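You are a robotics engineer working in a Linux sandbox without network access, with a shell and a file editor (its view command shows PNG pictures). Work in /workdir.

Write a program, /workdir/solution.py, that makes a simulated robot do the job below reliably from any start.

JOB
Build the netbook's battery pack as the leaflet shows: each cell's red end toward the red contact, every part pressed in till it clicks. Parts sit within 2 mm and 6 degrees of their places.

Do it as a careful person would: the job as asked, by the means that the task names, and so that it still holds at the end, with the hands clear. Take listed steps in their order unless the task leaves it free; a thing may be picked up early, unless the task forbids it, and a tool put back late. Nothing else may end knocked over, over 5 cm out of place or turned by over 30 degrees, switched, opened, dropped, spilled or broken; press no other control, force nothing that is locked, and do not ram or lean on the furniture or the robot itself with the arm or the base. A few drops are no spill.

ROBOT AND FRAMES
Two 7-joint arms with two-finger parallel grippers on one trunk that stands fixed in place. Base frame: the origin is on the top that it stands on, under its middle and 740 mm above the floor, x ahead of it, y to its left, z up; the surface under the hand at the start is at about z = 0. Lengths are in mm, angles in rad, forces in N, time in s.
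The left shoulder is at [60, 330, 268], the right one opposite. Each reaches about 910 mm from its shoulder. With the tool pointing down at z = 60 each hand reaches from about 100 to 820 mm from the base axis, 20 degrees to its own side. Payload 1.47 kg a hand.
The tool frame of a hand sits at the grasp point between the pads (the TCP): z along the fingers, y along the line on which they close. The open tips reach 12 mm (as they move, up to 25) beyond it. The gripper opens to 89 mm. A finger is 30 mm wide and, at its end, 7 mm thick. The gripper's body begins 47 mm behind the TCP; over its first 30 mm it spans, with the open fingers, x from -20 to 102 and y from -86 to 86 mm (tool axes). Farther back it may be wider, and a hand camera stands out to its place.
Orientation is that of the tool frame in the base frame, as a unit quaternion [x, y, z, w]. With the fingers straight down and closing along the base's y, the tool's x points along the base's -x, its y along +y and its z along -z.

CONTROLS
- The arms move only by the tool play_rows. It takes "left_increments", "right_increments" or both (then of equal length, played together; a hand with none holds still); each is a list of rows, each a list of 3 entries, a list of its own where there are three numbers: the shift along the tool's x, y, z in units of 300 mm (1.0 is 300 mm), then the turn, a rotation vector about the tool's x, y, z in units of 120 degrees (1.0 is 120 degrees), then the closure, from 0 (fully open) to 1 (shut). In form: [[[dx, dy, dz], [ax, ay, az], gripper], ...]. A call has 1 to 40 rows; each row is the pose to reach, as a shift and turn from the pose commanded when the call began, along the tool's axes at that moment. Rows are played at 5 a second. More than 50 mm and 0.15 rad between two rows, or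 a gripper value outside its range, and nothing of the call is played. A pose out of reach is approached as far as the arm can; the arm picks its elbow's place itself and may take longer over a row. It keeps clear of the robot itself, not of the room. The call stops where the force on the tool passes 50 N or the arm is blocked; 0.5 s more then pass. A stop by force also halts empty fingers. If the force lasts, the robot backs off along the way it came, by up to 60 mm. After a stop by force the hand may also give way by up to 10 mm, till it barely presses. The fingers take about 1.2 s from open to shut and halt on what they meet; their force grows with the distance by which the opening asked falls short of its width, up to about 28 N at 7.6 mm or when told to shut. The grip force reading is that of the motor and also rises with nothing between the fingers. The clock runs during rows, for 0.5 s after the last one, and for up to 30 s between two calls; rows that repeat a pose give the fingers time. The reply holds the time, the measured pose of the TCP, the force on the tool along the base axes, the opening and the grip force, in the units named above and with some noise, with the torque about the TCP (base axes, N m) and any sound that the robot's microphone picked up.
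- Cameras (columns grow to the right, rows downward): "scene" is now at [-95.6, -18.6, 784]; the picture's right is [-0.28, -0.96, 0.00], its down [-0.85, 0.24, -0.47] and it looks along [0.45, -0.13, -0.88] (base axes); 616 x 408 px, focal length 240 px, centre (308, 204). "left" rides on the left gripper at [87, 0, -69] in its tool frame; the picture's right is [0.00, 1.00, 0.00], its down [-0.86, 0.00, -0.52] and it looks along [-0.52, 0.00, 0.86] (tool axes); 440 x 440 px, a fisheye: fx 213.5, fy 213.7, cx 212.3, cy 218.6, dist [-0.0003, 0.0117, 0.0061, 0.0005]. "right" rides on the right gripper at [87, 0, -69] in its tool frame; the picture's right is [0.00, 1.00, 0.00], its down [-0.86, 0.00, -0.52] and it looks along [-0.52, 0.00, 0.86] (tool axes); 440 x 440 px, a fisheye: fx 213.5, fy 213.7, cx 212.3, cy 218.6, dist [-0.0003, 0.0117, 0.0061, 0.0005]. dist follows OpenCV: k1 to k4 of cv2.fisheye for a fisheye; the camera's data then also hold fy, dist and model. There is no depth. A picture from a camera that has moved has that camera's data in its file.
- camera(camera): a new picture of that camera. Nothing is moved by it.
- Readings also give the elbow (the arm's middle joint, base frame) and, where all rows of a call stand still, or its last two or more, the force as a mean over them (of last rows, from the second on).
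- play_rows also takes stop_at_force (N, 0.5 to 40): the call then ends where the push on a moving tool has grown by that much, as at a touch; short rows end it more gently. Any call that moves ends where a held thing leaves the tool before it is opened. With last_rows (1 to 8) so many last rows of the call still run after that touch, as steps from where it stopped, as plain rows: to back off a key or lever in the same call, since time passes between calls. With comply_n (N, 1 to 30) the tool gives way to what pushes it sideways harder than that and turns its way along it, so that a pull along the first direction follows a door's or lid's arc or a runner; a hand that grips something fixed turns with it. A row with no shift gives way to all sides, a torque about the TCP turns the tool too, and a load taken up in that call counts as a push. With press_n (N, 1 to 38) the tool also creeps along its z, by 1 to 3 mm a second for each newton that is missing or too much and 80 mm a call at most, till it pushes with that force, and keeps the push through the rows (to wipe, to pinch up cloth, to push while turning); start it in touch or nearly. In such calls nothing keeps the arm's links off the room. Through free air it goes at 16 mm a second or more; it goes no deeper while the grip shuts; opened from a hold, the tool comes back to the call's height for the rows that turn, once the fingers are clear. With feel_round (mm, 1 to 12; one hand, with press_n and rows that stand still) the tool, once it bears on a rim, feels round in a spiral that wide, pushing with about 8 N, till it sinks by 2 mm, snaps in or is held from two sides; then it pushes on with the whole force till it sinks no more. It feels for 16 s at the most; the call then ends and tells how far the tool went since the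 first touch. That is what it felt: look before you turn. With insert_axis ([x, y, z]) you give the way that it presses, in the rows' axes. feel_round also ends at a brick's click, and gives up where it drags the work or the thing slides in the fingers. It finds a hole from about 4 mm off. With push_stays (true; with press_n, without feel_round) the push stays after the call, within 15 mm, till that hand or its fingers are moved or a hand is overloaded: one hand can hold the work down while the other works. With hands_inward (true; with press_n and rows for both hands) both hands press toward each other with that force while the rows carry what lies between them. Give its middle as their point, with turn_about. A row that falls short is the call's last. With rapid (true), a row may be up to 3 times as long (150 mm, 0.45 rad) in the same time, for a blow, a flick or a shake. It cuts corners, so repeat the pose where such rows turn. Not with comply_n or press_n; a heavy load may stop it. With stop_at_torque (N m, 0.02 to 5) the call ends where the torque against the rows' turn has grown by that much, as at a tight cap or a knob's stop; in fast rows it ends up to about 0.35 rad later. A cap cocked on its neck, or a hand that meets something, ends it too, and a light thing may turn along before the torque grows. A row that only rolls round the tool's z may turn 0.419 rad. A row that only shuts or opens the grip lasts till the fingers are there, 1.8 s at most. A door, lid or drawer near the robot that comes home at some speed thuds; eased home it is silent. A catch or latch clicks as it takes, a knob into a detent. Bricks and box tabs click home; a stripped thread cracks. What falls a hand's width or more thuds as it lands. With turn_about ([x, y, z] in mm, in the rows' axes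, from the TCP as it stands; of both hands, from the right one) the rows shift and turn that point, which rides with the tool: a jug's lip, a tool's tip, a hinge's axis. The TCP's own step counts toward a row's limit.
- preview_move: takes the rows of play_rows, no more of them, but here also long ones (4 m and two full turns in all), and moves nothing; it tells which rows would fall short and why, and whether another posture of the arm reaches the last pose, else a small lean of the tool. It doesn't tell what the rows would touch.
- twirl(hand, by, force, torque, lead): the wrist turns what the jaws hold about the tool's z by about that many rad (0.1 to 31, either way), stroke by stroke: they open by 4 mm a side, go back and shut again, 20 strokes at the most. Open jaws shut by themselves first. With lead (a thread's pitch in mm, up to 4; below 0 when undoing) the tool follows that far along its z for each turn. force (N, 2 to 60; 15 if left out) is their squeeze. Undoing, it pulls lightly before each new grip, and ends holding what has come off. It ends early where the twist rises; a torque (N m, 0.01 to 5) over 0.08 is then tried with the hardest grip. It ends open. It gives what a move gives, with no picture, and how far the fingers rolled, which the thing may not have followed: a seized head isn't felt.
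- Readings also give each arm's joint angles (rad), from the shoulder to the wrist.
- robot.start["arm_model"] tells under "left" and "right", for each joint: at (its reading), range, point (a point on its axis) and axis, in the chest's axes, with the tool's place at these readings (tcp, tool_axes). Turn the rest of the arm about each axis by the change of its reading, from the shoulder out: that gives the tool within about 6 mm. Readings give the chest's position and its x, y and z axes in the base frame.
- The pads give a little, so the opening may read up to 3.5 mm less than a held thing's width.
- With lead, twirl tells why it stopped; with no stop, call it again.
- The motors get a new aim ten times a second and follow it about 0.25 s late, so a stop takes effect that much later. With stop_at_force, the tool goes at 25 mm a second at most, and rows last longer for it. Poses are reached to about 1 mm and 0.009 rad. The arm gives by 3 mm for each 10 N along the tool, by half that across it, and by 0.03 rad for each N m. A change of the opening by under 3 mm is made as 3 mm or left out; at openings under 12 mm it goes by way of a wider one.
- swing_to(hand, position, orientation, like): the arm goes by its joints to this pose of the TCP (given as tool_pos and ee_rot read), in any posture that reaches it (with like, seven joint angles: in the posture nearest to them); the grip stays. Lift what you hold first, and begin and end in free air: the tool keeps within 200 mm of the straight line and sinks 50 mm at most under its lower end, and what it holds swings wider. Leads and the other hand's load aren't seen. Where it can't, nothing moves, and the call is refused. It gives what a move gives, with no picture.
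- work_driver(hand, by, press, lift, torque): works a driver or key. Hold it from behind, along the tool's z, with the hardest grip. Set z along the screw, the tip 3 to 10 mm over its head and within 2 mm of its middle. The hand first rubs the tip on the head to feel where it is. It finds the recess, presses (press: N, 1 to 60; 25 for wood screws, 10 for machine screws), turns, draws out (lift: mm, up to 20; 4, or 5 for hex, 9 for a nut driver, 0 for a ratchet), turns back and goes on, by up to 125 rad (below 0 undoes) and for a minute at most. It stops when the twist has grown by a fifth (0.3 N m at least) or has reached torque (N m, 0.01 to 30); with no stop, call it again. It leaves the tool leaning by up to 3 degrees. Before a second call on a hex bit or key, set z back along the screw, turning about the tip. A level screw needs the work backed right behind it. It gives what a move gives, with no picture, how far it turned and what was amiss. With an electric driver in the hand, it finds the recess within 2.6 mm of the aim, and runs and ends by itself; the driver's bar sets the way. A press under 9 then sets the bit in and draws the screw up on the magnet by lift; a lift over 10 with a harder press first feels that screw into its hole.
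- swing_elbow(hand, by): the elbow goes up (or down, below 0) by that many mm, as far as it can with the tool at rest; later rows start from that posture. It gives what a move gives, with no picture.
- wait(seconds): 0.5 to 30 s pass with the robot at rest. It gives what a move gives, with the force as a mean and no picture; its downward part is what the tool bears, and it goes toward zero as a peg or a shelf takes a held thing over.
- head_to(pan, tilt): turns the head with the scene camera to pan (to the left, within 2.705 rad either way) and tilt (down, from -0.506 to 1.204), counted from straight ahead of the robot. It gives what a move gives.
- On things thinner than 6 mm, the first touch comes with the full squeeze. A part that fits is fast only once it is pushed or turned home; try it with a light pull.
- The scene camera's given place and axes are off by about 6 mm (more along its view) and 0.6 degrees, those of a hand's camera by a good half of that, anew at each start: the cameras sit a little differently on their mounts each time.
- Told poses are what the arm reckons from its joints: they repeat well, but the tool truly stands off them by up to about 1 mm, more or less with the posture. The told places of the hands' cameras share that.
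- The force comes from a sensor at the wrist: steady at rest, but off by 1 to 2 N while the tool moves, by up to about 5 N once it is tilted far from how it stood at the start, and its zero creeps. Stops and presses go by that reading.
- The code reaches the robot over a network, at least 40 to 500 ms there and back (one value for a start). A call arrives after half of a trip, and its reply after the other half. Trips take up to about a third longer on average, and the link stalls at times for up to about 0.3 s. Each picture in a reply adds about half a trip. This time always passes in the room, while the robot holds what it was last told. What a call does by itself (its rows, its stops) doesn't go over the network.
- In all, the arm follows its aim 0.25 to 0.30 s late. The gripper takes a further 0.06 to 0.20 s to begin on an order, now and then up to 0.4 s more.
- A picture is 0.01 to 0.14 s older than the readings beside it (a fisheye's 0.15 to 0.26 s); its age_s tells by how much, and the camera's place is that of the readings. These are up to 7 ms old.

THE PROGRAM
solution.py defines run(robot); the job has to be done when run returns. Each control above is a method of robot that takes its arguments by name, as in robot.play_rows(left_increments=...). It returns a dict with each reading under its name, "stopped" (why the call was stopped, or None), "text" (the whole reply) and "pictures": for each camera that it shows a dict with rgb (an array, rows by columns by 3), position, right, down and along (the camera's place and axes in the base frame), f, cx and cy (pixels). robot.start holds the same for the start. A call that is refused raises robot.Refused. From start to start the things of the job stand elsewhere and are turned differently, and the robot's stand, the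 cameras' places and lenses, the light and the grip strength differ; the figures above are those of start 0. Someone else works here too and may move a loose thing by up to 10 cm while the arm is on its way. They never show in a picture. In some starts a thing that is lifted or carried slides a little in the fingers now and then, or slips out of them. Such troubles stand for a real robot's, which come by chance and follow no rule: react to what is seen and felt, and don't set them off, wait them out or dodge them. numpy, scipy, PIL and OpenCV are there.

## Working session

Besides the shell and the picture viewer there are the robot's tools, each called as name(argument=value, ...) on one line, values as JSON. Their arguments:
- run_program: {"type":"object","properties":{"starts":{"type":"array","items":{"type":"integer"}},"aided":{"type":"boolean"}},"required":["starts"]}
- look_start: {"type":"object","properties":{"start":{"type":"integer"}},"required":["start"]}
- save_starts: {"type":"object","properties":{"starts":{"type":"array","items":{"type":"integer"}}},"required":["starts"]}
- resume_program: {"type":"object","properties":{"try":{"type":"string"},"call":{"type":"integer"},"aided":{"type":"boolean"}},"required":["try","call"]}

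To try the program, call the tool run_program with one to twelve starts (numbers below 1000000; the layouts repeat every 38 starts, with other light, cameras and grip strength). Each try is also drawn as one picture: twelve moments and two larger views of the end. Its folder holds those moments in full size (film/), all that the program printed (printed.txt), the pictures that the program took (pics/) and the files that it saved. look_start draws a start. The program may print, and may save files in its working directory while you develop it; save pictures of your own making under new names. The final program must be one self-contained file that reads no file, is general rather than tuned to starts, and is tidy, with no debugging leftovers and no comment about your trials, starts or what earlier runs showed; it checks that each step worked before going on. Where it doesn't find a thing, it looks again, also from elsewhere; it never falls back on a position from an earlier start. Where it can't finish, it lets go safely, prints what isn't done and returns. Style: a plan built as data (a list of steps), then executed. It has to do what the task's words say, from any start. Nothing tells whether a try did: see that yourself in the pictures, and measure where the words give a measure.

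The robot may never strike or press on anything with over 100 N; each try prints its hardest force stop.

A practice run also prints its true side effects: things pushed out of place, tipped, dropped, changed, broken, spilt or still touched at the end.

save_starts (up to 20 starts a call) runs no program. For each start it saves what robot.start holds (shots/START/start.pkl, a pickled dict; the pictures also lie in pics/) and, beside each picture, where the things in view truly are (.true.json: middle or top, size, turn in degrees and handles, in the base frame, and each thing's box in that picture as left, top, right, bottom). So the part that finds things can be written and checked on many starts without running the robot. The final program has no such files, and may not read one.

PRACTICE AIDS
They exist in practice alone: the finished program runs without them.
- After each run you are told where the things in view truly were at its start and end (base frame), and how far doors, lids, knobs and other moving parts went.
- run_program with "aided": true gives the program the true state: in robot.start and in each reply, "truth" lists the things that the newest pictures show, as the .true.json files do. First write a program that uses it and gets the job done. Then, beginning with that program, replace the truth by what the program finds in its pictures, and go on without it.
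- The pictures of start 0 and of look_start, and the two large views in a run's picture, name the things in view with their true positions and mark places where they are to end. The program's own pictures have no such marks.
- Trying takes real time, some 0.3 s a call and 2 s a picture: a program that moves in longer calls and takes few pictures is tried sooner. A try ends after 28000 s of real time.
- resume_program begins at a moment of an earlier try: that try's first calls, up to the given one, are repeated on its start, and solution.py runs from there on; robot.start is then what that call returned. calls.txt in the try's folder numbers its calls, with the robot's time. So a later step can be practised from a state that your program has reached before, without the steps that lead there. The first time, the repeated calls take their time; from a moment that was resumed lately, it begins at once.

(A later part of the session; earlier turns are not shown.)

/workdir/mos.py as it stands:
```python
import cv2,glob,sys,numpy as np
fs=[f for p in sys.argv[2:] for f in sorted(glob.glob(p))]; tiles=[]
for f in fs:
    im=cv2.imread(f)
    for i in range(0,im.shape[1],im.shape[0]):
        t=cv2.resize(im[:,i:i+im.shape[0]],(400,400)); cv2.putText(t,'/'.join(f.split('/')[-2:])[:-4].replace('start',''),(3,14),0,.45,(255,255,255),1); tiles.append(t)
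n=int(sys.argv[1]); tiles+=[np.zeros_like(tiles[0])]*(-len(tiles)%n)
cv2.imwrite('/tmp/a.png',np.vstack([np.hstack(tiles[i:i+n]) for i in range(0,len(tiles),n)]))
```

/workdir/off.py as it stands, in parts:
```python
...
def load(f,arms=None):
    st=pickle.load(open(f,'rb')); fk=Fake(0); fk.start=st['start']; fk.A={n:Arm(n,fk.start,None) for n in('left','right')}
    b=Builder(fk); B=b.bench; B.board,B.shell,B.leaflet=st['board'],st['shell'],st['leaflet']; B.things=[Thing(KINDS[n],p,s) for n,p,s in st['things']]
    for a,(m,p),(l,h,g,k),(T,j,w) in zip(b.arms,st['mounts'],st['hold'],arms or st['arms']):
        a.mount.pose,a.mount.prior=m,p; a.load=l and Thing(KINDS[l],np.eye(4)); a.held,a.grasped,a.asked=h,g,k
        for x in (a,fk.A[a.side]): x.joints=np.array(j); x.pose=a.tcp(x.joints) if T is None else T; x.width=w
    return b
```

```bash
cd /workdir && cat src/30_vision.py; cat devrun.py
```

```text
# ------------------------------------------------------------------------------------ seeing

MAT = np.array([60., 95., 72.])
COLOURS = {     # how like each colour a pixel is, from its warmth, its greenness and its lightness
    'green': lambda warm, green, light: ramp(green, 0.03, 0.1) * ramp(warm, 0.15, 0.05),
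    'grey': lambda warm, green, light: ramp(np.hypot(green, warm / 2), 0.11, 0.05) * ramp(light, 50, 130),
    'white': lambda warm, green, light: ramp(np.hypot(green, warm / 3), 0.12, 0.07) * ramp(light, 60, 200),
    'black': lambda warm, green, light: ramp(green, 0.11, 0.05) * ramp(light, 110, 45),
    'red': lambda warm, green, light: ramp(warm, 0.12, 0.3) * ramp(green, -0.04, -0.12),
    'yellow': lambda warm, green, light: ramp(warm, 0.14, 0.3) * ramp(green, 0, 0.05),
    'blue': lambda warm, green, light: ramp(warm, -0.14, -0.3) * ramp(green, -0.14, -0.09),
    'cell': lambda warm, green, light: ramp(green, 0, -0.11),
    'lacquer': lambda warm, green, light: ramp(green, 0.15, 0.2) * ramp(warm, 0.08, 0.03),
    'circuit': lambda warm, green, light: cv2.morphologyEx(
        ramp(green - 0.7 * warm, 0.155, 0.125) * ramp(green, 0.04, 0.075) * ramp(warm, 0.1, 0.05),
        cv2.MORPH_OPEN, np.ones((3, 3))),
}


@dataclass(eq=False)
class Guess:
    """A pose known only roughly, to within `slack` (mm along, then degrees about its own axes).

    If it is the pose of something that can be seen, `shape` and `blind` are those of its kind."""
    pose: np.ndarray
    slack: tuple
    shape: dict = None
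    blind: tuple = ()

    def __post_init__(self):
        self.prior = self.pose


class Shot:
    """A picture, and the place from which it was taken."""

    def __init__(self, picture, told, mount, cover):
        self.picture, self.told, self.mount, self.cover = picture, told, mount, cover
        self.wobble = Guess(np.eye(4), (0.4, 0.4, 0.4, 0.1, 0.1, 0.1))
        rgb = picture['rgb'].astype(np.float32)
        red, green, blue = rgb.transpose(2, 0, 1)
        mat = rgb[(green > 1.25 * red) & (green > 1.1 * blue) & (green > 30)]
        self.rgb = rgb * (MAT / np.median(mat, 0) if len(mat) > 1000 else 1).astype(np.float32)
        red, green, blue = cv2.GaussianBlur(self.rgb, (0, 0), 0.6).transpose(2, 0, 1)
        total = red + green + blue + 6
        self.tones = (red - blue) / total, (green - (red + blue) / 2) / total, total / 3
        self.maps = {}

    @property
    def camera(self):
        return self.told @ self.mount.pose @ self.wobble.pose

    def likeness(self, colour):
        if colour not in self.maps:
            self.maps[colour] = COLOURS[colour](*self.tones).astype(np.float32)
        return self.maps[colour]

    def project(self, points):
        lens, local = self.picture, carry(inv(self.camera), points)
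        if 'dist' in lens:
            angle = np.arctan2(norm(local[..., :2], axis=-1), local[..., 2])[..., None]
            flat = unit(local[..., :2]) * angle * np.polyval([*lens['dist'][::-1], 1], angle ** 2)
        else:
            flat = local[..., :2] / np.maximum(local[..., 2:], 1)
        return flat * (lens['f'], lens.get('fy', lens['f'])) + (lens['cx'], lens['cy'])

    def sees(self, points, cover=()):
        pixels, size = self.project(points), np.array(self.rgb.shape[1::-1])
        seen = ((pixels > 5) & (pixels < size - 6)).all(-1)
        if 'dist' in self.picture:
            seen &= norm(pixels - size / 2, axis=-1) < 0.5 * size[0]
        seen[seen] = ~crosses(points[seen], place(self.camera), np.array([*self.cover, *cover]))
        return seen

    @staticmethod
    def sample(image, pixels):
        return cv2.remap(image, pixels.astype(np.float32), None, cv2.INTER_LINEAR, borderMode=cv2.BORDER_REPLICATE)

    def outline(self, body, colour, cover):
        """Points on the visible outline of a body's pieces of one colour, and for each the direction that leads out of it."""
        eye, points, normals, cones = place(self.camera), [], [], []
        for piece in body.shape[colour]:
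            vertices = np.vstack([carry(body.pose, piece), eye])
            hull = ConvexHull(vertices)
            facing = (hull.simplices == len(piece)).any(1)
            cones.append(hull.equations[facing])
            for (a, b, _), plane in zip(vertices[np.sort(hull.simplices[facing])], cones[-1]):
                count = int(min(norm(b - a) / 2, 40)) + 1
                points.append(a + np.outer((np.arange(count) + 0.5) / count, b - a))
                normals.append(np.tile(plane[:3], (count, 1)))
        points, normals = np.vstack(points), np.vstack(normals)
        beside = points + 1.5 * normals
        free = self.sees(beside, cover) & self.sees(points, [*cover, *(body.pose @ b for b in body.blind)])
        for cone in cones:
            free &= (beside @ cone[:, :3].T + cone[:, 3]).max(1) > 0
        return points[free], normals[free]

    def edges(self, colour, points, normals, reach):
        """How far (mm) outward of each point the colour ends, how clear that edge is, and a pixel's size there."""
        pixels = self.project(points)
        way = self.project(points + normals) - pixels
        grain = 1 / norm(way, axis=1)
        span = int(2 * (reach / np.median(grain) + 1))
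        steps = np.arange(-span - 6, span + 7) / 2
        line = pixels[:, None] + unit(way)[:, None] * steps[:, None]
        like, rgb = self.sample(self.likeness(colour), line), self.sample(self.rgb, line)
        fall = cv2.filter2D(like, -1, np.array([[1, 1, 1, 1, 1, 0, 0, 0, -1, -1, -1, -1, -1]]) / 5)[:, 6:-6]
        change = cv2.filter2D(rgb, -1, np.array([[1, 2, 2, 0, -2, -2, -1]]) / 5)[:, 6:-6]
        if colour not in ('grey', 'black'):     # a change of shade alone counts for little
            hue = unit(np.einsum('nt,ntc->nc', like, rgb))[:, None]
            change = change - 0.85 * hue * (change * hue).sum(-1, keepdims=True)
        change = norm(change, axis=-1)
        steps, rows = steps[6:-6], np.arange(len(points))
        score = np.maximum(fall, 0) * np.sqrt(change) * np.exp(-(2 * steps / span) ** 2)
        near = abs(steps - steps[score.argmax(1), None]) <= 1.5
        peak = np.maximum(change * near - 0.7 * (change * near).max(1, keepdims=True), 0) + 1e-6 * near
        return peak @ steps / peak.sum(1) * grain, np.maximum(fall[rows, score.argmax(1)], 0), grain


def adjust(bodies, shots, cover, reaches=(5, 3, 1.5, 1, 1), lenses=()):
    """Moves the bodies and the `lenses` till the outlines lie on the edges in the pictures."""
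    guesses = [*bodies, *lenses]
    slots = {guess: slice(6 * i, 6 * i + 6) for i, guess in enumerate(guesses)}
    stiffness = np.concatenate([np.r_[g.slack[:3], radians(g.slack[3:])] for g in guesses]) ** -2.
    for reach in reaches:
        matrix = np.diag(stiffness)
        pull = stiffness * np.concatenate([offset(np.eye(4), inv(g.pose) @ g.prior) for g in guesses])
        for body, colour, shot in ((b, c, s) for b in bodies for c in b.shape for s in shots):
            points, normals = shot.outline(body, colour, cover)
            if len(points) < 3:
                continue
            miss, clear, grain = shot.edges(colour, points, normals, reach)
            rates = np.zeros((len(points), len(pull)))
            for guess, at in ((body, body.pose), (shot.mount, shot.camera), (shot.wobble, shot.camera)):
                if guess in slots:
                    way = normals @ at[:3, :3] * (1 if guess is body else -1)
                    rates[:, slots[guess]] = np.hstack([way, np.cross(carry(inv(at), points), way)])
            weights = clear ** 2 / grain ** 2 / (1 + (miss / (0.4 * reach * np.maximum(1, grain))) ** 2)
            matrix += rates.T * weights @ rates
            pull += rates.T * weights @ miss
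        step = np.linalg.solve(matrix, pull)
        for guess, slot in slots.items():
            guess.pose = guess.pose @ pose(*step[slot].reshape(2, 3))


def support(body, shots, cover):
    """How well the pictures bear out a body's outline, from 0 to 1."""
    total, weight = 0., 5.
    for colour, shot in itertools.product(body.shape, shots):
        points, normals = shot.outline(body, colour, cover)
        if len(points) >= 3:
            miss, clear, grain = shot.edges(colour, points, normals, 1.5)
            total += (clear / (1 + (miss / grain) ** 2) / grain).sum()
            weight += (1 / grain).sum()
    return total / weight


def rectangles(view, size, band, turns):
    """For each pixel of a view, how well a rectangle fits there, and at which of the turns it fits best."""
    half = int(norm(size) / 2 + band) + 1
    along, across = np.mgrid[-half:half + 1, -half:half + 1]
    scores = []
    for turn in radians(turns):
        depth = np.minimum(size[0] / 2 - abs(along * np.cos(turn) + across * np.sin(turn)),
                           size[1] / 2 - abs(across * np.cos(turn) - along * np.sin(turn)))
        inside, outside = (depth > 0) & (depth < band), (depth < 0) & (depth > -band)
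        scores.append(cv2.filter2D(view, -1, np.float32(inside / inside.sum() - outside / outside.sum())))
    return np.max(scores, 0), turns[np.argmax(scores, 0)]


def told_place(picture):
    return frame(picture['right'], picture['along'], picture['position'])


def find_board(picture):
    """The work board's pose, roughly, or None."""
    shot = Shot(picture, told_place(picture), Guess(np.eye(4), ()), [])
    points = dots(np.arange(-50, 800, 5), np.arange(-800, 800, 5), [BOARD_TOP]).reshape(170, 320, 3)
    view = shot.sample(shot.likeness('green'), shot.project(points))
    scores, turns = rectangles(view, 2 * BOARD.diagonal()[:2] / 5, 5, np.arange(-20, 21, 2))
    best = np.unravel_index(scores.argmax(), scores.shape)
    return pose(points[best] * (1, 1, 0)) @ spin(Z, turns[best]) if scores[best] > 0.2 else None


def sightings(kind, shot, bench, region, cover):
    """Yields (score, place, turn) for what may be a part of this kind, within a region (x0, x1, y0, y1)."""
    length, width, height = sorted(kind.size, reverse=True)
    grain = 1.5 if width < 30 else 3
    xs, ys = (np.arange(low - length / 2, high + length / 2, grain) for low, high in np.reshape(region, (2, 2)))
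    points = np.stack(np.meshgrid(xs, ys, 0., indexing='ij'), -1)[:, :, 0]
    points[..., 2] = bench.ground(points) + (height / 2 if kind is CELL else height)
    coarse = points[::3, ::3]
    steep = unit(place(shot.camera) - coarse)[..., 2] > 0.55
    steep[steep] = shot.sees(coarse[steep], cover)
    if not steep.any():
        return []
    seen = steep.repeat(3, 0).repeat(3, 1)[:len(xs), :len(ys)]
    window = np.ix_(seen.any(1), seen.any(0))
    points, seen = points[window], seen[window]
    view = shot.sample(shot.likeness(next(iter(kind.shape))), shot.project(points)) * np.float32(seen)
    scores, turns = rectangles(view, np.array([length, width]) / grain, 7 / grain if kind is CIRCUIT else 4.5 / grain,
                               np.arange(0, 180, min(12, 600 / length)))
    peaks = (scores == cv2.dilate(scores, np.ones((9, 9)))) & (scores > 0.2)
    return zip(scores[peaks], points[peaks], turns[peaks])


def rests(kind, spot, turn, eye, bench):
    """The ways in which a part may rest that was seen at this spot: lying, leaning or standing."""
    lying = spin(Z, turn) @ (spin(X, 90) if kind.thin else np.eye(4))
    ground, height = bench.ground(spot), min(kind.size)
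    ways = [(lying, ground + height / 2, (5, 0.3, 5, 0.7, 10, 0.7) if kind.thin else (5, 5, 0.3, 0.7, 0.7, 10))]
    ways += [(lying @ spin(X, roll), (ground + BOARD_TOP + height) / 2, (5, 5, 5, 20 if kind.thin else 0.1, 20, 20))
             for roll in ((0, 35, -35) if kind.thin else (0,))]
    if kind.thin:
        ways.append((spin(Z, turn), ground + kind.size[2] / 2, (5, 5, 0.3, 0.7, 0.7, 10)))
    return [(pose(eye + (spot - eye) * (z - eye[2]) / (spot[2] - eye[2])) @ way, slack) for way, z, slack in ways]


def berths(kind, bench):
    """The poses that a part has in the holders that are made for it."""
    if kind is CELL:
        return [(bench.board @ pose((*c[:2, 3], 26)) @ spin(Z, 90), (5, 0.5, 0.3, 0.1, 1, 1)) for c in CRADLES]
    return [(bench.board @ pose((*h[:2, 3], 24.5)) @ spin(Z, turn + 90 * (h[1, 1] > h[0, 0])), (1, 1, 0.3, 3, 1, 2))
            for h in HOLDERS if abs(2 * h.diagonal()[:2].max() - kind.size[0] - 7) < 2 for turn in (0, 180)]


def orient(kind, at, shots, cover):
    """The pose of a part, turned round if its mark says so, and how sure that is (0 to 1)."""
    if not kind.mark:
        return at, 1.
    ways, shares = (at, at @ kind.mark.flip), []
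    for way in ways:
        points, hidden = carry(way, kind.mark.points), [*cover, *(way @ b for b in kind.mark.screen)]
        likes = [shot.sample(shot.likeness(kind.mark.colour), shot.project(points)[None])[0][shot.sees(points, hidden)]
                 for shot in shots]
        shares.append(np.mean([like.mean() for like in likes if len(like) > 1] or np.nan))
    lead = np.subtract(*np.nan_to_num(shares, nan=0.4))
    return ways[int(lead < 0)], abs(lead)


def find(kind, shots, bench, region, known, count=1, starts=()):
    """The parts of a kind that the pictures show in a region, apart from the `known` things: (support, thing)."""
    cover = bench.clutter([t for t in bench.things if t not in known])
    tall = np.array([*bench.furniture()[2:], *bench.shell @ SHELL, *(t.box for t in known)])
    seen = sorted(((*s, shot) for shot in shots for s in sightings(kind, shot, bench, region, tall)), key=lambda s: -s[0])
    starts = [*starts, *(b for b in berths(kind, bench) if (np.reshape(region, (2, 2)) - b[0][:2, 3:]).prod(1).max() < 0)]
    tried = []
    for _, spot, turn, shot in seen:
        if len(tried) < 2 * count + 2 and all(norm(spot - other) > 8 for other in tried):
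            tried.append(spot)
            starts += rests(kind, spot, turn, place(shot.camera), bench)
    found = []
    for start, slack in starts:
        guess = Guess(start, slack, kind.shape, kind.blind)
        views = [s for s in shots if unit(place(s.camera - start))[2] > 0.55 and s.sees(place(start)[None])[0]]
        views = sorted(views, key=lambda s: norm(place(s.camera - start)))[:4]
        near = cover[norm(place(cover - start), axis=1) < 250]
        adjust([guess], views, near, (6, 4, 3, 2, 1))
        thing, score = Thing(kind, orient(kind, guess.pose, views, near)[0]), support(guess, views, near)
        if slack[4] > 15:
            gaps = sorted(abs(clearance(thing.box[None], under, 5)) for under in (*(bench.board @ ROOM[:2])[:, None], cover))
            score *= 0.95 - 0.04 * (gaps[0] + gaps[1])
        found.append((score, thing))
    best = []
    for score, thing in sorted(found, key=lambda f: -f[0]):
        if all(clearance(thing.box[None], other.box[None]) > -3 for other in [*known, *(b[1] for b in best)]):
            best.append((score, thing))
    return [b for b in best[:count] if b[0] > 0.2]


def calibrate(shots, board):
    """Finds the cameras' places on the hands from their pictures of the fixtures; gives the board's pose."""
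    mounts = list({shot.mount: 0 for shot in shots})
    guess = Guess(board, (20, 20, 0.01, 0.01, 0.01, 2), {'green': tops([BOARD])})
    adjust([guess], shots, (), (35, 25, 15, 10, 6, 4), mounts)
    guess.shape['grey'] = tops([*NEST_MIDDLE @ SHELL, *NEST, *HOLDERS])
    adjust([guess], shots, (), (6, 4, 3, 2), mounts)
    adjust([guess], shots, (), (1.5, 1, 1), mounts + [shot.wobble for shot in shots])
    return guess.pose, support(guess, shots, ())


def find_leaflet(shots, board):
    """The pose of the leaflet, which stands somewhere behind the work board."""
    guesses = [Guess(board @ pose((175, y, 0)), (10, 30, 0.01, 0.01, 0.01, 2), {'white': [corners(LEAF)]})
               for y in range(-90, 91, 30)]
    for guess in guesses:
        adjust([guess], shots, (), (20, 12, 8, 4, 2))
    return max(guesses, key=lambda guess: support(guess, shots, ())).pose
"dev harness: logs to log.txt, saves overlays and state for resuming"
import sys,os,time,traceback,pickle,glob; sys.path.insert(0,'/workdir')
import pack
from pack import *
from vd import overlay
NAMES={LID:'battery lid',CELL:'lithium cell',CONNECTOR:'blade connector',LINK:'link contact',RED:'red contact',BLACK:'black contact',CIRCUIT:'protection board'}
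KINDS={k.name:k for k in NAMES}
class G: n=0; t=0; truth={}; b=None; ov=0; f=None; step=''
def L(*a):
    if G.f is None: G.f=open('log.txt','a')
    print(f'#{G.n} {G.t:.0f}s',*a,file=G.f,flush=True)
def r(v,d=1): return np.round(np.asarray(v,float),d).tolist()
class Rec:
    def __init__(s,robot): s._r=robot; s.start=robot.start; s.Refused=robot.Refused
    def __getattr__(s,n):
        f=getattr(s._r,n)
        def g(**k):
            try: rep=f(**k)
            except s.Refused as e: L('REFUSED',n,e,r(k.get('position',0)),r(k.get('like',0),2)); raise
            G.n+=1; G.t=rep.get('time_s',G.t)
            if n=='camera' and rep.get('truth'): G.truth=rep['truth']
            ex=[l for l in rep['text'].split('\n') if 'heard' in l]
            if n=='play_rows':
                h='left' if 'left_increments' in k else 'right'; rows=k[h+'_increments']
                L(f"   rows {h[0]} n{len(rows)} d{r(np.array(rows[-1][0])*300)} a{r(np.array(rows[-1][1])*120)} feel {k.get('stop_at_force')} -> {r(rep[h+'_tool_pos'])} F{r(rep[h+'_ft_force'])} w{rep[h+'_width']}",(rep['stopped'] or '')[:60],*ex)
            elif n=='swing_to':
                h=k['hand']; L(f"   swing {h[0]} {r(k['position'],0)} q{r(k['like'])} dq{abs(np.array(rep[h+'_joint angles'])-k['like']).max():.2f} w{rep[h+'_width']}",rep['stopped'] or '',*ex)
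            elif ex or rep['stopped']: L('  ',n,rep['stopped'],*ex)
            return rep
        return g
def true_of(kind,at):
    T=G.truth; T=T['things'] if isinstance(T,dict) and 'things' in T else T
    c=[t for t in T if t['name']==NAMES[kind]]
    if not c: return ''
    t=min(c,key=lambda t:norm(np.array(t['centre'])-place(at)))
    return f"err{r(place(at)-t['centre'])} true yaw{t['yaw']} tilt{t['tilt']}"
def desc(T): return f"{r(place(T))} x{r(T[:3,0],2)} z{r(T[:3,2],2)}"
_adjust=pack.adjust
def adjust(bodies,shots,cover,reaches=(5,3,1.5,1,1),lenses=()):
    _adjust(bodies,shots,cover,reaches,lenses)
    who=sys._getframe(1).f_code.co_name
    if who not in('find','calibrate','find_leaflet') and reaches[-1]<=1:
        b=bodies[0]; kind=[k for k in NAMES if k.shape is b.shape]
        L(f"  {who} sup",[r(support(b,[s],cover),2) for s in shots],'moved',r(offset(np.eye(4),inv(b.prior)@b.pose)*[1,1,1,57,57,57]),true_of(kind[0],b.pose) if kind else '',
          *[f"body{r(offset(x.prior,x.pose)*[1,1,1,57,57,57])}" for x in bodies[1:]],*[f"lens{r(offset(np.eye(4),x.pose)*[1,1,1,57,57,57])}" for x in lenses])
        show(who,shots,bodies,cover)
def show(who,shots,bodies,cover):
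    b=bodies[0]; size=max(norm(p,axis=1).max() for ps in b.shape.values() for p in ps); ims=[]
    for s in shots:
        d=norm(place(s.camera-b.pose)); ims.append(overlay(s,bodies,cover,centre=place(b.pose),r=float(min(215*(size+25)/d,220)),size=400))
    cv2.imwrite(f'ov{G.n:04d}_{who}.jpg',np.hstack(ims)[...,::-1])
pack.adjust=adjust
_orient=pack.orient
def orient(kind,at,shots,cover):
    o=_orient(kind,at,shots,cover)
    if kind.mark and sys._getframe(1).f_code.co_name!='find': L('  orient','kept' if o[0] is at else 'FLIPPED',r(o[1],2))
    return o
pack.orient=orient
_find=pack.find
def find(kind,shots,bench,region,known,count=1,starts=()):
    t0=time.process_time(); f=_find(kind,shots,bench,region,known,count,starts)
    for sc,t in f: L(f'  find {kind.name} {sc:.2f}',desc(t.pose),true_of(kind,t.pose),f'{time.process_time()-t0:.0f}s')
    if len(shots)<4 and f: show('find',shots,[Guess(f[0][1].pose,(),kind.shape,kind.blind)],bench.clutter([t for t in bench.things if t not in known]))
    if not f: L('  find',kind.name,'none')
    return f
pack.find=find
def wrap(name):
    f=getattr(Builder,name)
    def g(self,*a,**k):
        extra=''
        if name=='close_on': extra=f'w{a[2].width} gap{a[2].gap} cost{a[2].cost:.1f} tool {desc(a[2].tool)}'
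        L(name,*[x.side for x in a if isinstance(x,Arm)],extra); t0=time.process_time()
        try: return f(self,*a,**k)
        except Setback as e: L('SETBACK',name,e); raise
    setattr(Builder,name,g)
for n,f in list(vars(Builder).items()):
    if callable(f) and n not in('placings','gauge','handier','can_seat','can_pass') and not n.startswith('_'): wrap(n)
_carry=pack.advance
def advance(builder,steps,failures):
    G.b=builder; L('=====',steps[0].name,f'cpu {time.process_time():.0f}')
    st=dict(n=G.n,step=len(PLAN)-len(steps),board=builder.bench.board,shell=builder.bench.shell,leaflet=builder.bench.leaflet,things=[(t.kind.name,t.pose,t.seated) for t in builder.bench.things],
            mounts=[(a.mount.pose,a.mount.prior) for a in builder.arms],start=G.start,arms=[(a.pose,a.joints,a.width) for a in builder.arms],hold=[(a.load and a.load.kind.name,a.held,None,a.asked) for a in builder.arms])
    pickle.dump(st,open(f'state{G.n}.pkl','wb'))
    return _carry(builder,steps,failures)
pack.advance=advance
def main(robot,resume=None,upto=None):
    rec=Rec(robot); G.start=robot.start
    if upto: del PLAN[upto:]
    if resume:
        st=pickle.load(open(resume,'rb')); G.n=st['n']; G.start=rec.start=st['start']; now=robot.start; del PLAN[:st['step']]
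        def find_bench(self):
            B=self.bench; B.board,B.shell,B.leaflet=st['board'],st['shell'],st['leaflet']; B.things=[Thing(KINDS[n],p,s) for n,p,s in st['things']]
            for a,(m,p),(l,h,g,k) in zip(self.arms,st['mounts'],st['hold']):
                a.mount.pose,a.mount.prior=m,p; a.read(now); a.load=l and Thing(KINDS[l],np.eye(4)); a.held,a.grasped,a.asked=h,g,k
        Builder.find_bench=find_bench
    G.start={k:v for k,v in G.start.items()}
    try: pack.run(rec)
    except Exception: traceback.print_exc(); L(traceback.format_exc())
    L('end',f'cpu {time.process_time():.0f}')
```

```bash
cd /workdir && ls runs | tail -8; grep -n "=====\|heard\|SETBACK" runs/020_start2/log.txt | cut -c1-200 | head -70; ls runs/020_start2 | head -80
```

```text
018_start1
018_start2
018_start3
019_start26
020_start1
020_start2
020_start3
020_start4
2:#0 0s ===== protection board cpu 1
38:#49 80s ===== protection board cpu 59
53:#64 134s ===== protection board cpu 68
67:#75 154s ===== protection board cpu 69
88:#96 185s    rows r n1 d[0.4, 0.0, 1.5] a[-0.1, -0.1, -0.3] feel None -> [307.3, -19.3, 56.9] F[-0.5, -2.5, 10.7] w0.0  heard: snap
90:#97 186s ===== blade connector cpu 71
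107:#114 216s ===== blade connector cpu 79
111:#115 218s SETBACK present the blade connector slipped out of the right hand
112:#115 218s SETBACK hand_over the blade connector slipped out of the right hand
114:#115 218s ===== blade connector cpu 79
131:#135 248s ===== blade connector cpu 84
145:#146 263s ===== blade connector cpu 85
174:#175 301s    rows l n1 d[-0.7, 0.4, 1.5] a[-0.2, 0.0, 0.4] feel None -> [307.5, -118.5, 56.9] F[0.4, 0.0, 18.0] w0.0  heard: snap
176:#176 302s ===== black contact cpu 87
191:#191 336s ===== black contact cpu 98
195:#192 339s SETBACK present the black contact slipped out of the left hand
196:#192 339s SETBACK hand_over the black contact slipped out of the left hand
198:#192 339s ===== black contact cpu 99
213:#213 375s SETBACK locate the black contact is no longer where it was
214:#213 375s SETBACK pick the black contact is no longer where it was
216:#213 375s ===== black contact cpu 106
240:#240 415s ===== black contact cpu 131
256:#256 462s ===== black contact cpu 134
271:#268 482s ===== black contact cpu 135
301:#298 521s SETBACK press the black contact did not click
304:#299 523s ===== black contact cpu 136
319:#320 554s SETBACK locate the black contact is no longer where it was
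320:#320 554s SETBACK pick the black contact is no longer where it was
323:#321 557s ===== black contact cpu 144
347:#348 594s ===== black contact cpu 165
370:#374 648s ===== black contact cpu 186
384:#394 697s SETBACK locate the black contact is no longer where it was
385:#394 697s SETBACK pick the black contact is no longer where it was
388:#395 699s ===== black contact cpu 193
calls.txt
film
film.png
log.txt
ov0055_find.jpg
ov0059_pick.jpg
ov0067_gauge.jpg
ov0084_gauge.jpg
ov0104_find.jpg
ov0108_pick.jpg
ov0121_find.jpg
ov0127_find.jpg
ov0131_pick.jpg
ov0138_gauge.jpg
ov0155_gauge.jpg
ov0183_find.jpg
ov0187_pick.jpg
ov0200_find.jpg
ov0206_find.jpg
ov0213_find.jpg
ov0246_find.jpg
ov0250_pick.jpg
ov0259_gauge.jpg
ov0276_gauge.jpg
ov0307_find.jpg
ov0314_find.jpg
ov0320_find.jpg
ov0380_find.jpg
ov0387_find.jpg
pics
printed.txt
solution.py
state0.pkl
state114.pkl
state115.pkl
state135.pkl
state146.pkl
state176.pkl
state191.pkl
state192.pkl
state213.pkl
state240.pkl
state256.pkl
state268.pkl
state299.pkl
state321.pkl
state348.pkl
state374.pkl
state395.pkl
state49.pkl
state64.pkl
state75.pkl
state97.pkl
```

```bash
cd /workdir && sed -n 240,304p runs/020_start2/log.txt | cut -c1-230; python3 mos.py 1 runs/020_start2/ov0276_gauge.jpg runs/020_start2/ov0259_gauge.jpg
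```

```text
#240 415s ===== black contact cpu 131
#240 415s pick 
#240 415s locate left 
#241 442s    swing l [471.0, 201.0, 61.0] q[0.3, 0.2, 0.0, 2.4, 0.0, 0.6, -1.3] dq0.07 w0.0 
#244 445s    swing l [398.0, 219.0, 61.0] q[0.3, -0.0, 0.0, 2.7, 0.0, 0.5, -1.8] dq0.11 w0.0 
#246 446s   find black contact 0.56 [415.2, 147.1, 14.7] x[-0.97, 0.25, 0.0] z[0.25, 0.97, -0.0] err[0.2, 0.1, -0.3] true yaw-48.0 tilt90 1s
#247 450s    rows l n1 d[0.0, 0.0, 0.0] a[0.0, 0.0, 0.0] feel None -> [398.0, 219.0, 61.0] F[0.6, 0.3, 0.1] w50.7 
#248 452s    swing l [422.0, 172.0, 76.0] q[0.2, 0.1, 0.0, 2.5, 0.8, 0.8, -2.3] dq0.05 w50.7 
#250 453s   pick sup [0.61, 0.58, 0.4] moved [-0.0, -0.0, -0.2, 0.0, -0.0, -0.1] err[0.2, -0.1, -0.3] true yaw-48.0 tilt90 lens[-0.1, -0.3, -0.1, 0.0, -0.0, -0.0] lens[0.1, -0.1, -0.0, 0.0, 0.0, 0.0]
#250 453s close_on left w41.0 gap5 cost6.2 tool [0.0, 26.2, 6.1] x[0.0, 0.5, -0.87] z[0.0, -0.87, -0.5]
#251 455s    rows l n2 d[0.4, -0.0, 27.5] a[0.0, 0.2, 0.2] feel 6 -> [417.5, 158.9, 51.8] F[0.2, 0.9, -0.2] w50.7 
#252 456s    rows l n1 d[-0.1, -0.4, -0.3] a[-0.2, -0.1, -0.0] feel 6 -> [418.9, 158.4, 52.1] F[0.2, 0.6, -0.5] w50.7 
#253 457s    rows l n1 d[-0.2, 0.3, -0.2] a[0.1, 0.1, 0.1] feel 6 -> [419.1, 159.6, 51.8] F[0.2, 0.6, -0.4] w50.7 
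#254 458s    rows l n3 d[0.8, 0.5, 13.0] a[0.2, 0.2, 0.2] feel 4 -> [416.3, 152.2, 40.9] F[0.0, 0.5, -0.4] w50.7 
#255 460s    rows l n1 d[0.0, 0.0, 0.0] a[0.0, 0.0, 0.0] feel None -> [416.3, 152.5, 41.1] F[0.2, 0.6, -0.1] w40.5 
#256 462s    rows l n6 d[22.7, -0.2, -38.8] a[0.0, 0.0, 0.0] feel None -> [416.1, 152.7, 86.5] F[0.1, 0.5, -0.6] w40.5 
#256 462s ===== black contact cpu 134
#256 462s hand_over left 
#256 462s present left 
#257 465s    swing l [399.0, -217.0, 100.0] q[0.9, 0.5, 0.0, 2.0, 2.0, 0.6, -2.4] dq0.01 w40.5 
#259 466s   gauge sup [0.66] moved [-0.0, -4.4, 1.4, 1.7, -0.3, 0.0] err[0.6, -1.1, -4.4] true yaw90.0 tilt120
#260 468s    rows r n1 d[0.0, -0.0, 0.0] a[0.0, 0.0, -0.0] feel None -> [330.1, -330.1, 427.4] F[0.0, 0.2, -0.4] w14.8 
#261 471s    swing r [399.0, -287.0, 107.0] q[-0.4, 0.1, 0.0, 2.5, 1.0, 1.3, 2.1] dq0.00 w14.8 
#261 471s close_on right w5.0 gap5.0 cost0.5 tool [0.0, 0.0, -29.5] x[1.0, 0.0, 0.0] z[-0.0, 0.0, 1.0]
#262 474s    rows r n1 d[0.0, -1.0, 17.4] a[-0.0, -0.0, -0.1] feel 6 -> [399.3, -273.1, 96.6] F[-0.2, -0.2, -0.9] w14.8 
#263 475s    rows r n1 d[-0.1, 0.7, 0.0] a[-0.0, -0.0, -0.0] feel 6 -> [399.5, -271.7, 97.5] F[-0.4, -0.2, -0.7] w14.8 
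#264 476s    rows r n1 d[0.0, -0.1, -0.4] a[-0.0, -0.0, -0.0] feel 6 -> [399.7, -272.0, 97.5] F[-0.4, -0.2, -0.8] w14.8 
#265 477s    rows r n3 d[0.3, -0.0, 12.5] a[-0.0, -0.0, -0.1] feel 4 -> [399.5, -262.1, 91.4] F[-0.5, -0.3, -0.7] w14.8 
#266 478s    rows r n1 d[0.0, 0.0, 0.0] a[0.0, 0.0, -0.0] feel None -> [399.2, -260.3, 92.4] F[-1.4, 2.7, 3.0] w5.5 
#267 480s    rows l n1 d[0.0, -0.0, 0.0] a[-0.0, -0.0, 0.0] feel None -> [399.1, -218.2, 97.2] F[-0.3, 0.8, -1.2] w50.4 
#268 482s    rows l n4 d[0.0, -0.0, -40.0] a[-0.0, -0.0, 0.0] feel None -> [399.1, -182.2, 119.6] F[-0.2, 0.7, -1.2] w50.4 
#268 482s ===== black contact cpu 135
#268 482s insert right 
#269 486s    swing l [330.0, 330.0, 428.0] q[-0.0, -0.6, 0.0, 2.0, 0.0, 1.8, 0.0] dq0.00 w50.4 
#270 487s    swing r [400.0, -262.0, 161.0] q[-0.4, -0.0, 0.0, 2.5, 1.0, 1.3, 2.2] dq0.02 w5.5 
#271 490s    swing r [336.0, 62.0, 81.0] q[1.0, 0.3, 0.0, 2.2, -0.0, 0.7, 1.0] dq0.03 w5.1 
#272 494s    swing l [427.0, 165.0, 127.0] q[-0.0, 0.0, 0.0, 2.5, 1.2, 1.1, 2.3] dq0.03 w50.4 
#276 497s   gauge sup [0.28, 0.42] moved [1.9, 0.3, -1.7, -0.2, 0.7, -0.0] err[-0.2, 0.0, 0.5] true yaw-90.0 tilt178 body[0.0, 0.0, 0.0, -0.0, -0.0, -0.0] lens[-0.0, -0.3, 0.2, 0.0, -0.0, -0.0] lens[0.1, -0.2, -0.1, 0.1, 0.0, 0.0]
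#277 498s    rows r n1 d[-2.0, -0.0, 8.0] a[0.3, -0.8, 0.1] feel 6 -> [333.8, 62.4, 73.4] F[-0.2, 0.2, -0.2] w5.1 
#278 499s    rows r n1 d[0.3, -0.1, 0.2] a[-0.3, -0.3, 0.1] feel 6 -> [333.8, 62.4, 73.3] F[-0.2, 0.3, -0.1] w5.1 
#279 501s    rows r n5 d[0.6, -0.1, 14.6] a[0.2, 0.4, 0.1] feel 5 -> [334.4, 62.6, 58.5] F[0.0, 0.2, -0.1] w5.1 
#280 503s    rows r n1 d[0.0, 0.0, 0.0] a[0.0, -0.0, 0.0] feel None -> [334.5, 62.6, 58.5] F[-0.1, 0.3, -0.1] w10.8 
#280 503s press right 
#281 504s    rows r n3 d[-0.1, 0.1, -11.2] a[0.0, -0.0, 0.0] feel None -> [334.1, 62.2, 69.4] F[0.0, 0.2, -0.3] w10.8 
#282 505s    rows r n1 d[0.0, 0.0, 0.0] a[0.0, -0.0, 0.0] feel None -> [334.2, 62.3, 69.4] F[0.0, 0.3, -0.3] w0.0 
#283 506s    rows r n1 d[1.3, 5.6, 4.8] a[0.3, 0.6, -0.3] feel 6 -> [335.5, 56.6, 64.2] F[0.1, 0.4, 0.2] w0.0 
#284 508s    rows r n3 d[-0.1, 0.0, 8.0] a[-0.5, 0.0, 0.1] feel 3 -> [335.8, 56.8, 57.1] F[0.1, 0.3, 0.4] w0.0 
#285 509s    rows r n1 d[-0.4, 0.1, 1.5] a[-0.1, 0.0, 0.1] feel None -> [335.9, 57.3, 57.0] F[-0.8, -0.1, 3.8] w0.0 
#286 510s    rows r n1 d[-0.5, 0.6, 1.5] a[0.3, -0.0, -0.3] feel None -> [336.0, 57.2, 56.9] F[0.6, -0.4, 5.5] w0.0 
#287 511s    rows r n1 d[-0.6, 0.5, 1.5] a[0.1, -0.1, 0.1] feel None -> [336.0, 56.9, 56.8] F[0.4, -0.7, 9.0] w0.0 
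#288 512s    rows r n1 d[-0.6, 0.3, 1.5] a[-0.6, -0.1, 0.0] feel None -> [336.0, 57.2, 56.8] F[0.7, -1.5, 10.9] w0.0 
#289 512s    rows r n1 d[-0.6, 0.5, 1.5] a[0.0, -0.0, 0.0] feel None -> [336.0, 57.1, 56.8] F[1.1, -1.3, 13.6] w0.0 
#290 513s    rows r n1 d[-0.6, 0.4, 1.5] a[-0.1, -0.1, 0.0] feel None -> [335.9, 57.1, 56.7] F[0.9, -0.4, 14.9] w0.0 
#291 514s    rows r n1 d[-0.5, 0.5, 1.5] a[-0.3, -0.2, 0.0] feel None -> [336.0, 57.2, 56.7] F[2.1, -1.0, 16.2] w0.0 
#292 515s    rows r n1 d[-0.6, 0.5, 1.5] a[0.1, -0.0, 0.0] feel None -> [336.0, 57.2, 56.7] F[1.3, -1.1, 19.5] w0.0 
#293 516s    rows r n1 d[-0.6, 0.5, 1.5] a[0.0, -0.0, 0.0] feel None -> [336.0, 57.2, 56.6] F[1.7, -2.3, 21.5] w0.0 
#294 517s    rows r n1 d[-0.6, 0.5, 1.5] a[-0.1, -0.1, 0.0] feel None -> [335.9, 57.1, 56.6] F[1.2, -2.1, 24.6] w0.0 
#295 518s    rows r n1 d[-0.5, 0.5, 1.5] a[-0.2, -0.2, 0.0] feel None -> [336.0, 57.3, 56.6] F[2.8, -1.2, 25.4] w0.0 
#296 519s    rows r n1 d[-0.6, 0.7, 1.5] a[-0.1, 0.1, -0.3] feel None -> [335.8, 57.2, 56.5] F[1.9, -1.0, 28.4] w0.0 
#297 520s    rows r n1 d[-0.4, 0.6, 1.5] a[-0.1, -0.2, -0.2] feel None -> [335.9, 57.2, 56.5] F[1.2, -1.9, 30.8] w0.0 
#298 521s    rows r n3 d[-0.0, 0.0, -35.0] a[-0.0, -0.0, -0.0] feel None -> [329.0, 50.9, 72.1] F[-0.1, 0.3, -0.3] w0.0 
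#298 521s SETBACK press the black contact did not click
#298 521s back_off 
#299 523s    rows r n4 d[-0.5, 0.6, -30.0] a[-0.0, 0.0, -0.0] feel 8 -> [329.4, 51.1, 102.5] F[-0.1, 0.2, -0.1] w0.0 
#299 523s ===== black contact cpu 136
```

View /tmp/a.png

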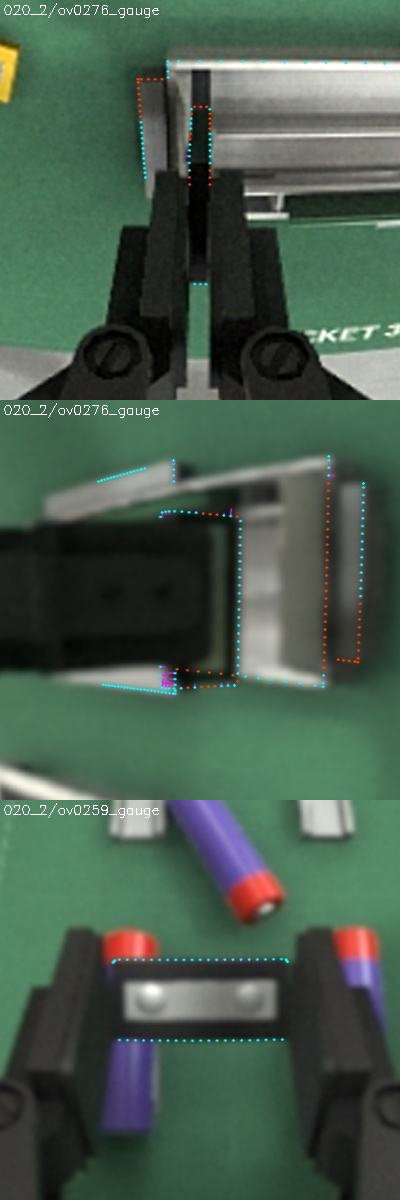

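```bash
cd /workdir && python3 - <<'E'
import json,glob
f=sorted(glob.glob('shots/2/pics/*scene*.true.json'))[0]
T=json.load(open(f))
T=T['things'] if isinstance(T,dict) else T
for t in T: print({k:v for k,v in t.items() if k!='box'})
E
ls runs/020_start2/pics | grep -v json | tr '\n' ' '; cat mos.py; cat runs/020_start2/printed.txt | head -20
```

```text
{'name': 'black contact', 'centre': [416.0, 148.0, 15.0], 'size': [5.0, 41.0, 19.0], 'yaw': -106.0, 'tilt': 90, 'foot_top_z': [12.0, 17.0]}
{'name': 'link contact', 'centre': [358.0, 137.0, 15.0], 'size': [5.0, 41.0, 19.0], 'yaw': -21.0, 'tilt': 90, 'foot_top_z': [12.0, 17.0]}
{'name': 'link contact', 'centre': [417.0, 248.0, 15.0], 'size': [5.0, 41.0, 19.0], 'yaw': -108.0, 'tilt': 90, 'foot_top_z': [12.0, 17.0]}
{'name': 'red contact', 'centre': [325.0, 293.0, 15.0], 'size': [5.0, 41.0, 19.0], 'yaw': -157.0, 'tilt': 90, 'foot_top_z': [12.0, 17.0]}
{'name': 'lithium cell', 'centre': [424.0, -240.0, 26.0], 'size': [65.0, 18.0, 18.0], 'yaw': -90.0, 'tilt': 4, 'foot_top_z': [16.0, 36.0]}
{'name': 'lithium cell', 'centre': [392.0, -313.0, 21.0], 'size': [65.0, 18.0, 18.0], 'yaw': 118.0, 'tilt': 175, 'foot_top_z': [11.0, 31.0]}
{'name': 'lithium cell', 'centre': [349.0, -240.0, 26.0], 'size': [65.0, 18.0, 18.0], 'yaw': -90.0, 'tilt': 3, 'foot_top_z': [16.0, 36.0]}
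{'name': 'lithium cell', 'centre': [488.0, -394.0, 21.0], 'size': [65.0, 18.0, 18.0], 'yaw': 151.0, 'tilt': 11, 'foot_top_z': [10.0, 32.0]}
{'name': 'lithium cell', 'centre': [175.0, -166.0, 9.0], 'size': [65.0, 18.0, 18.0], 'yaw': -83.0, 'tilt': 11, 'foot_top_z': [-2.0, 20.0]}
{'name': 'lithium cell', 'centre': [227.0, -402.0, 21.0], 'size': [65.0, 18.0, 18.0], 'yaw': 9.0, 'tilt': 25, 'foot_top_z': [9.0, 34.0]}
{'name': 'protection board', 'centre': [440.0, 203.0, 15.0], 'size': [110.0, 7.0, 19.0], 'yaw': 5.0, 'tilt': 90, 'foot_top_z': [12.0, 19.0]}
{'name': 'blade connector', 'centre': [264.0, -27.0, 15.0], 'size': [34.0, 7.0, 19.0], 'yaw': -37.0, 'tilt': 90, 'foot_top_z': [12.0, 19.0]}
{'name': 'battery lid', 'centre': [440.0, -45.0, 19.0], 'size': [232.0, 58.0, 14.0], 'yaw': -90.0, 'tilt': 0, 'foot_top_z': [12.0, 27.0]}
{'name': 'battery shell', 'centre': [330.0, -45.0, 23.0], 'size': [232.0, 58.0, 22.0], 'yaw': -90.0, 'tilt': 0, 'foot_top_z': [12.0, 34.0]}
{'name': 'green work board', 'centre': [340.0, -45.0, 10.0], 'size': [760.0, 300.0, 20.0], 'yaw': -90.0, 'tilt': 0, 'foot_top_z': [0.0, 20.0]}
{'name': 'battery leaflet', 'centre': [605.0, -45.0, 133.0], 'size': [420.0, 193.0, 265.0], 'yaw': -90.0, 'tilt': 0, 'foot_top_z': [0.0, 265.0]}
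000_left.png 000_right.png 000_scene.png 006_left.png 010_left.png 013_left.png 017_left.png 023_left.png 026_left.png 030_left.png 035_right.png 039_right.png 044_right.png 047_right.png 053_right.png 056_right.png 060_right.png 065_left.png 068_left.png 073_left.png 083_left.png 101_left.png 103_right.png 123_right.png 126_right.png 131_right.png 142_right.png 145_right.png 149_right.png 152_right.png 156_right.png 164_right.png 181_right.png 183_left.png 210_left.png 214_left.png 218_left.png 229_right.png 232_right.png 236_right.png 239_right.png 242_right.png 246_right.png 251_left.png 254_left.png 257_left.png 260_left.png 265_right.png 268_right.png 271_right.png 274_right.png 279_left.png 282_left.png 286_left.png 296_left.png 312_left.png 314_right.png 342_left.png 346_left.png 350_left.png 354_left.png 357_left.png 360_left.png 365_left.png 368_left.png 371_left.png 375_left.png 379_right.png 382_right.png 385_right.png 388_right.png 393_left.png 396_left.png 399_left.png 402_left.png 406_right.png 409_right.png 412_right.png 415_right.png 420_right.png 423_right.png 426_right.png 431_right.png 435_right.png 438_right.png 443_left.png 446_left.png 449_left.png 452_left.png 457_right.png 460_right.png 463_right.png 466_right.png import cv2,glob,sys,numpy as np
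fs=[f for p in sys.argv[2:] for f in sorted(glob.glob(p))]; tiles=[]
for f in fs:
    im=cv2.imread(f)
    for i in range(0,im.shape[1],im.shape[0]):
        t=cv2.resize(im[:,i:i+im.shape[0]],(400,400)); cv2.putText(t,'/'.join(f.split('/')[-2:])[:-4].replace('start',''),(3,14),0,.45,(255,255,255),1); tiles.append(t)
n=int(sys.argv[1]); tiles+=[np.zeros_like(tiles[0])]*(-len(tiles)%n)
cv2.imwrite('/tmp/a.png',np.vstack([np.hstack(tiles[i:i+n]) for i in range(0,len(tiles),n)]))
protection board: pressed in
blade connector: the blade connector slipped out of the right hand
blade connector: pressed in
black contact: the black contact slipped out of the left hand
black contact: the black contact is no longer where it was
black contact: the black contact did not click
black contact: the black contact is no longer where it was
black contact: the black contact is no longer where it was
not done: black contact, red contact, left link, right link, left back cell, middle back cell, right back cell, left front cell, middle front cell, right front cell, lid
```

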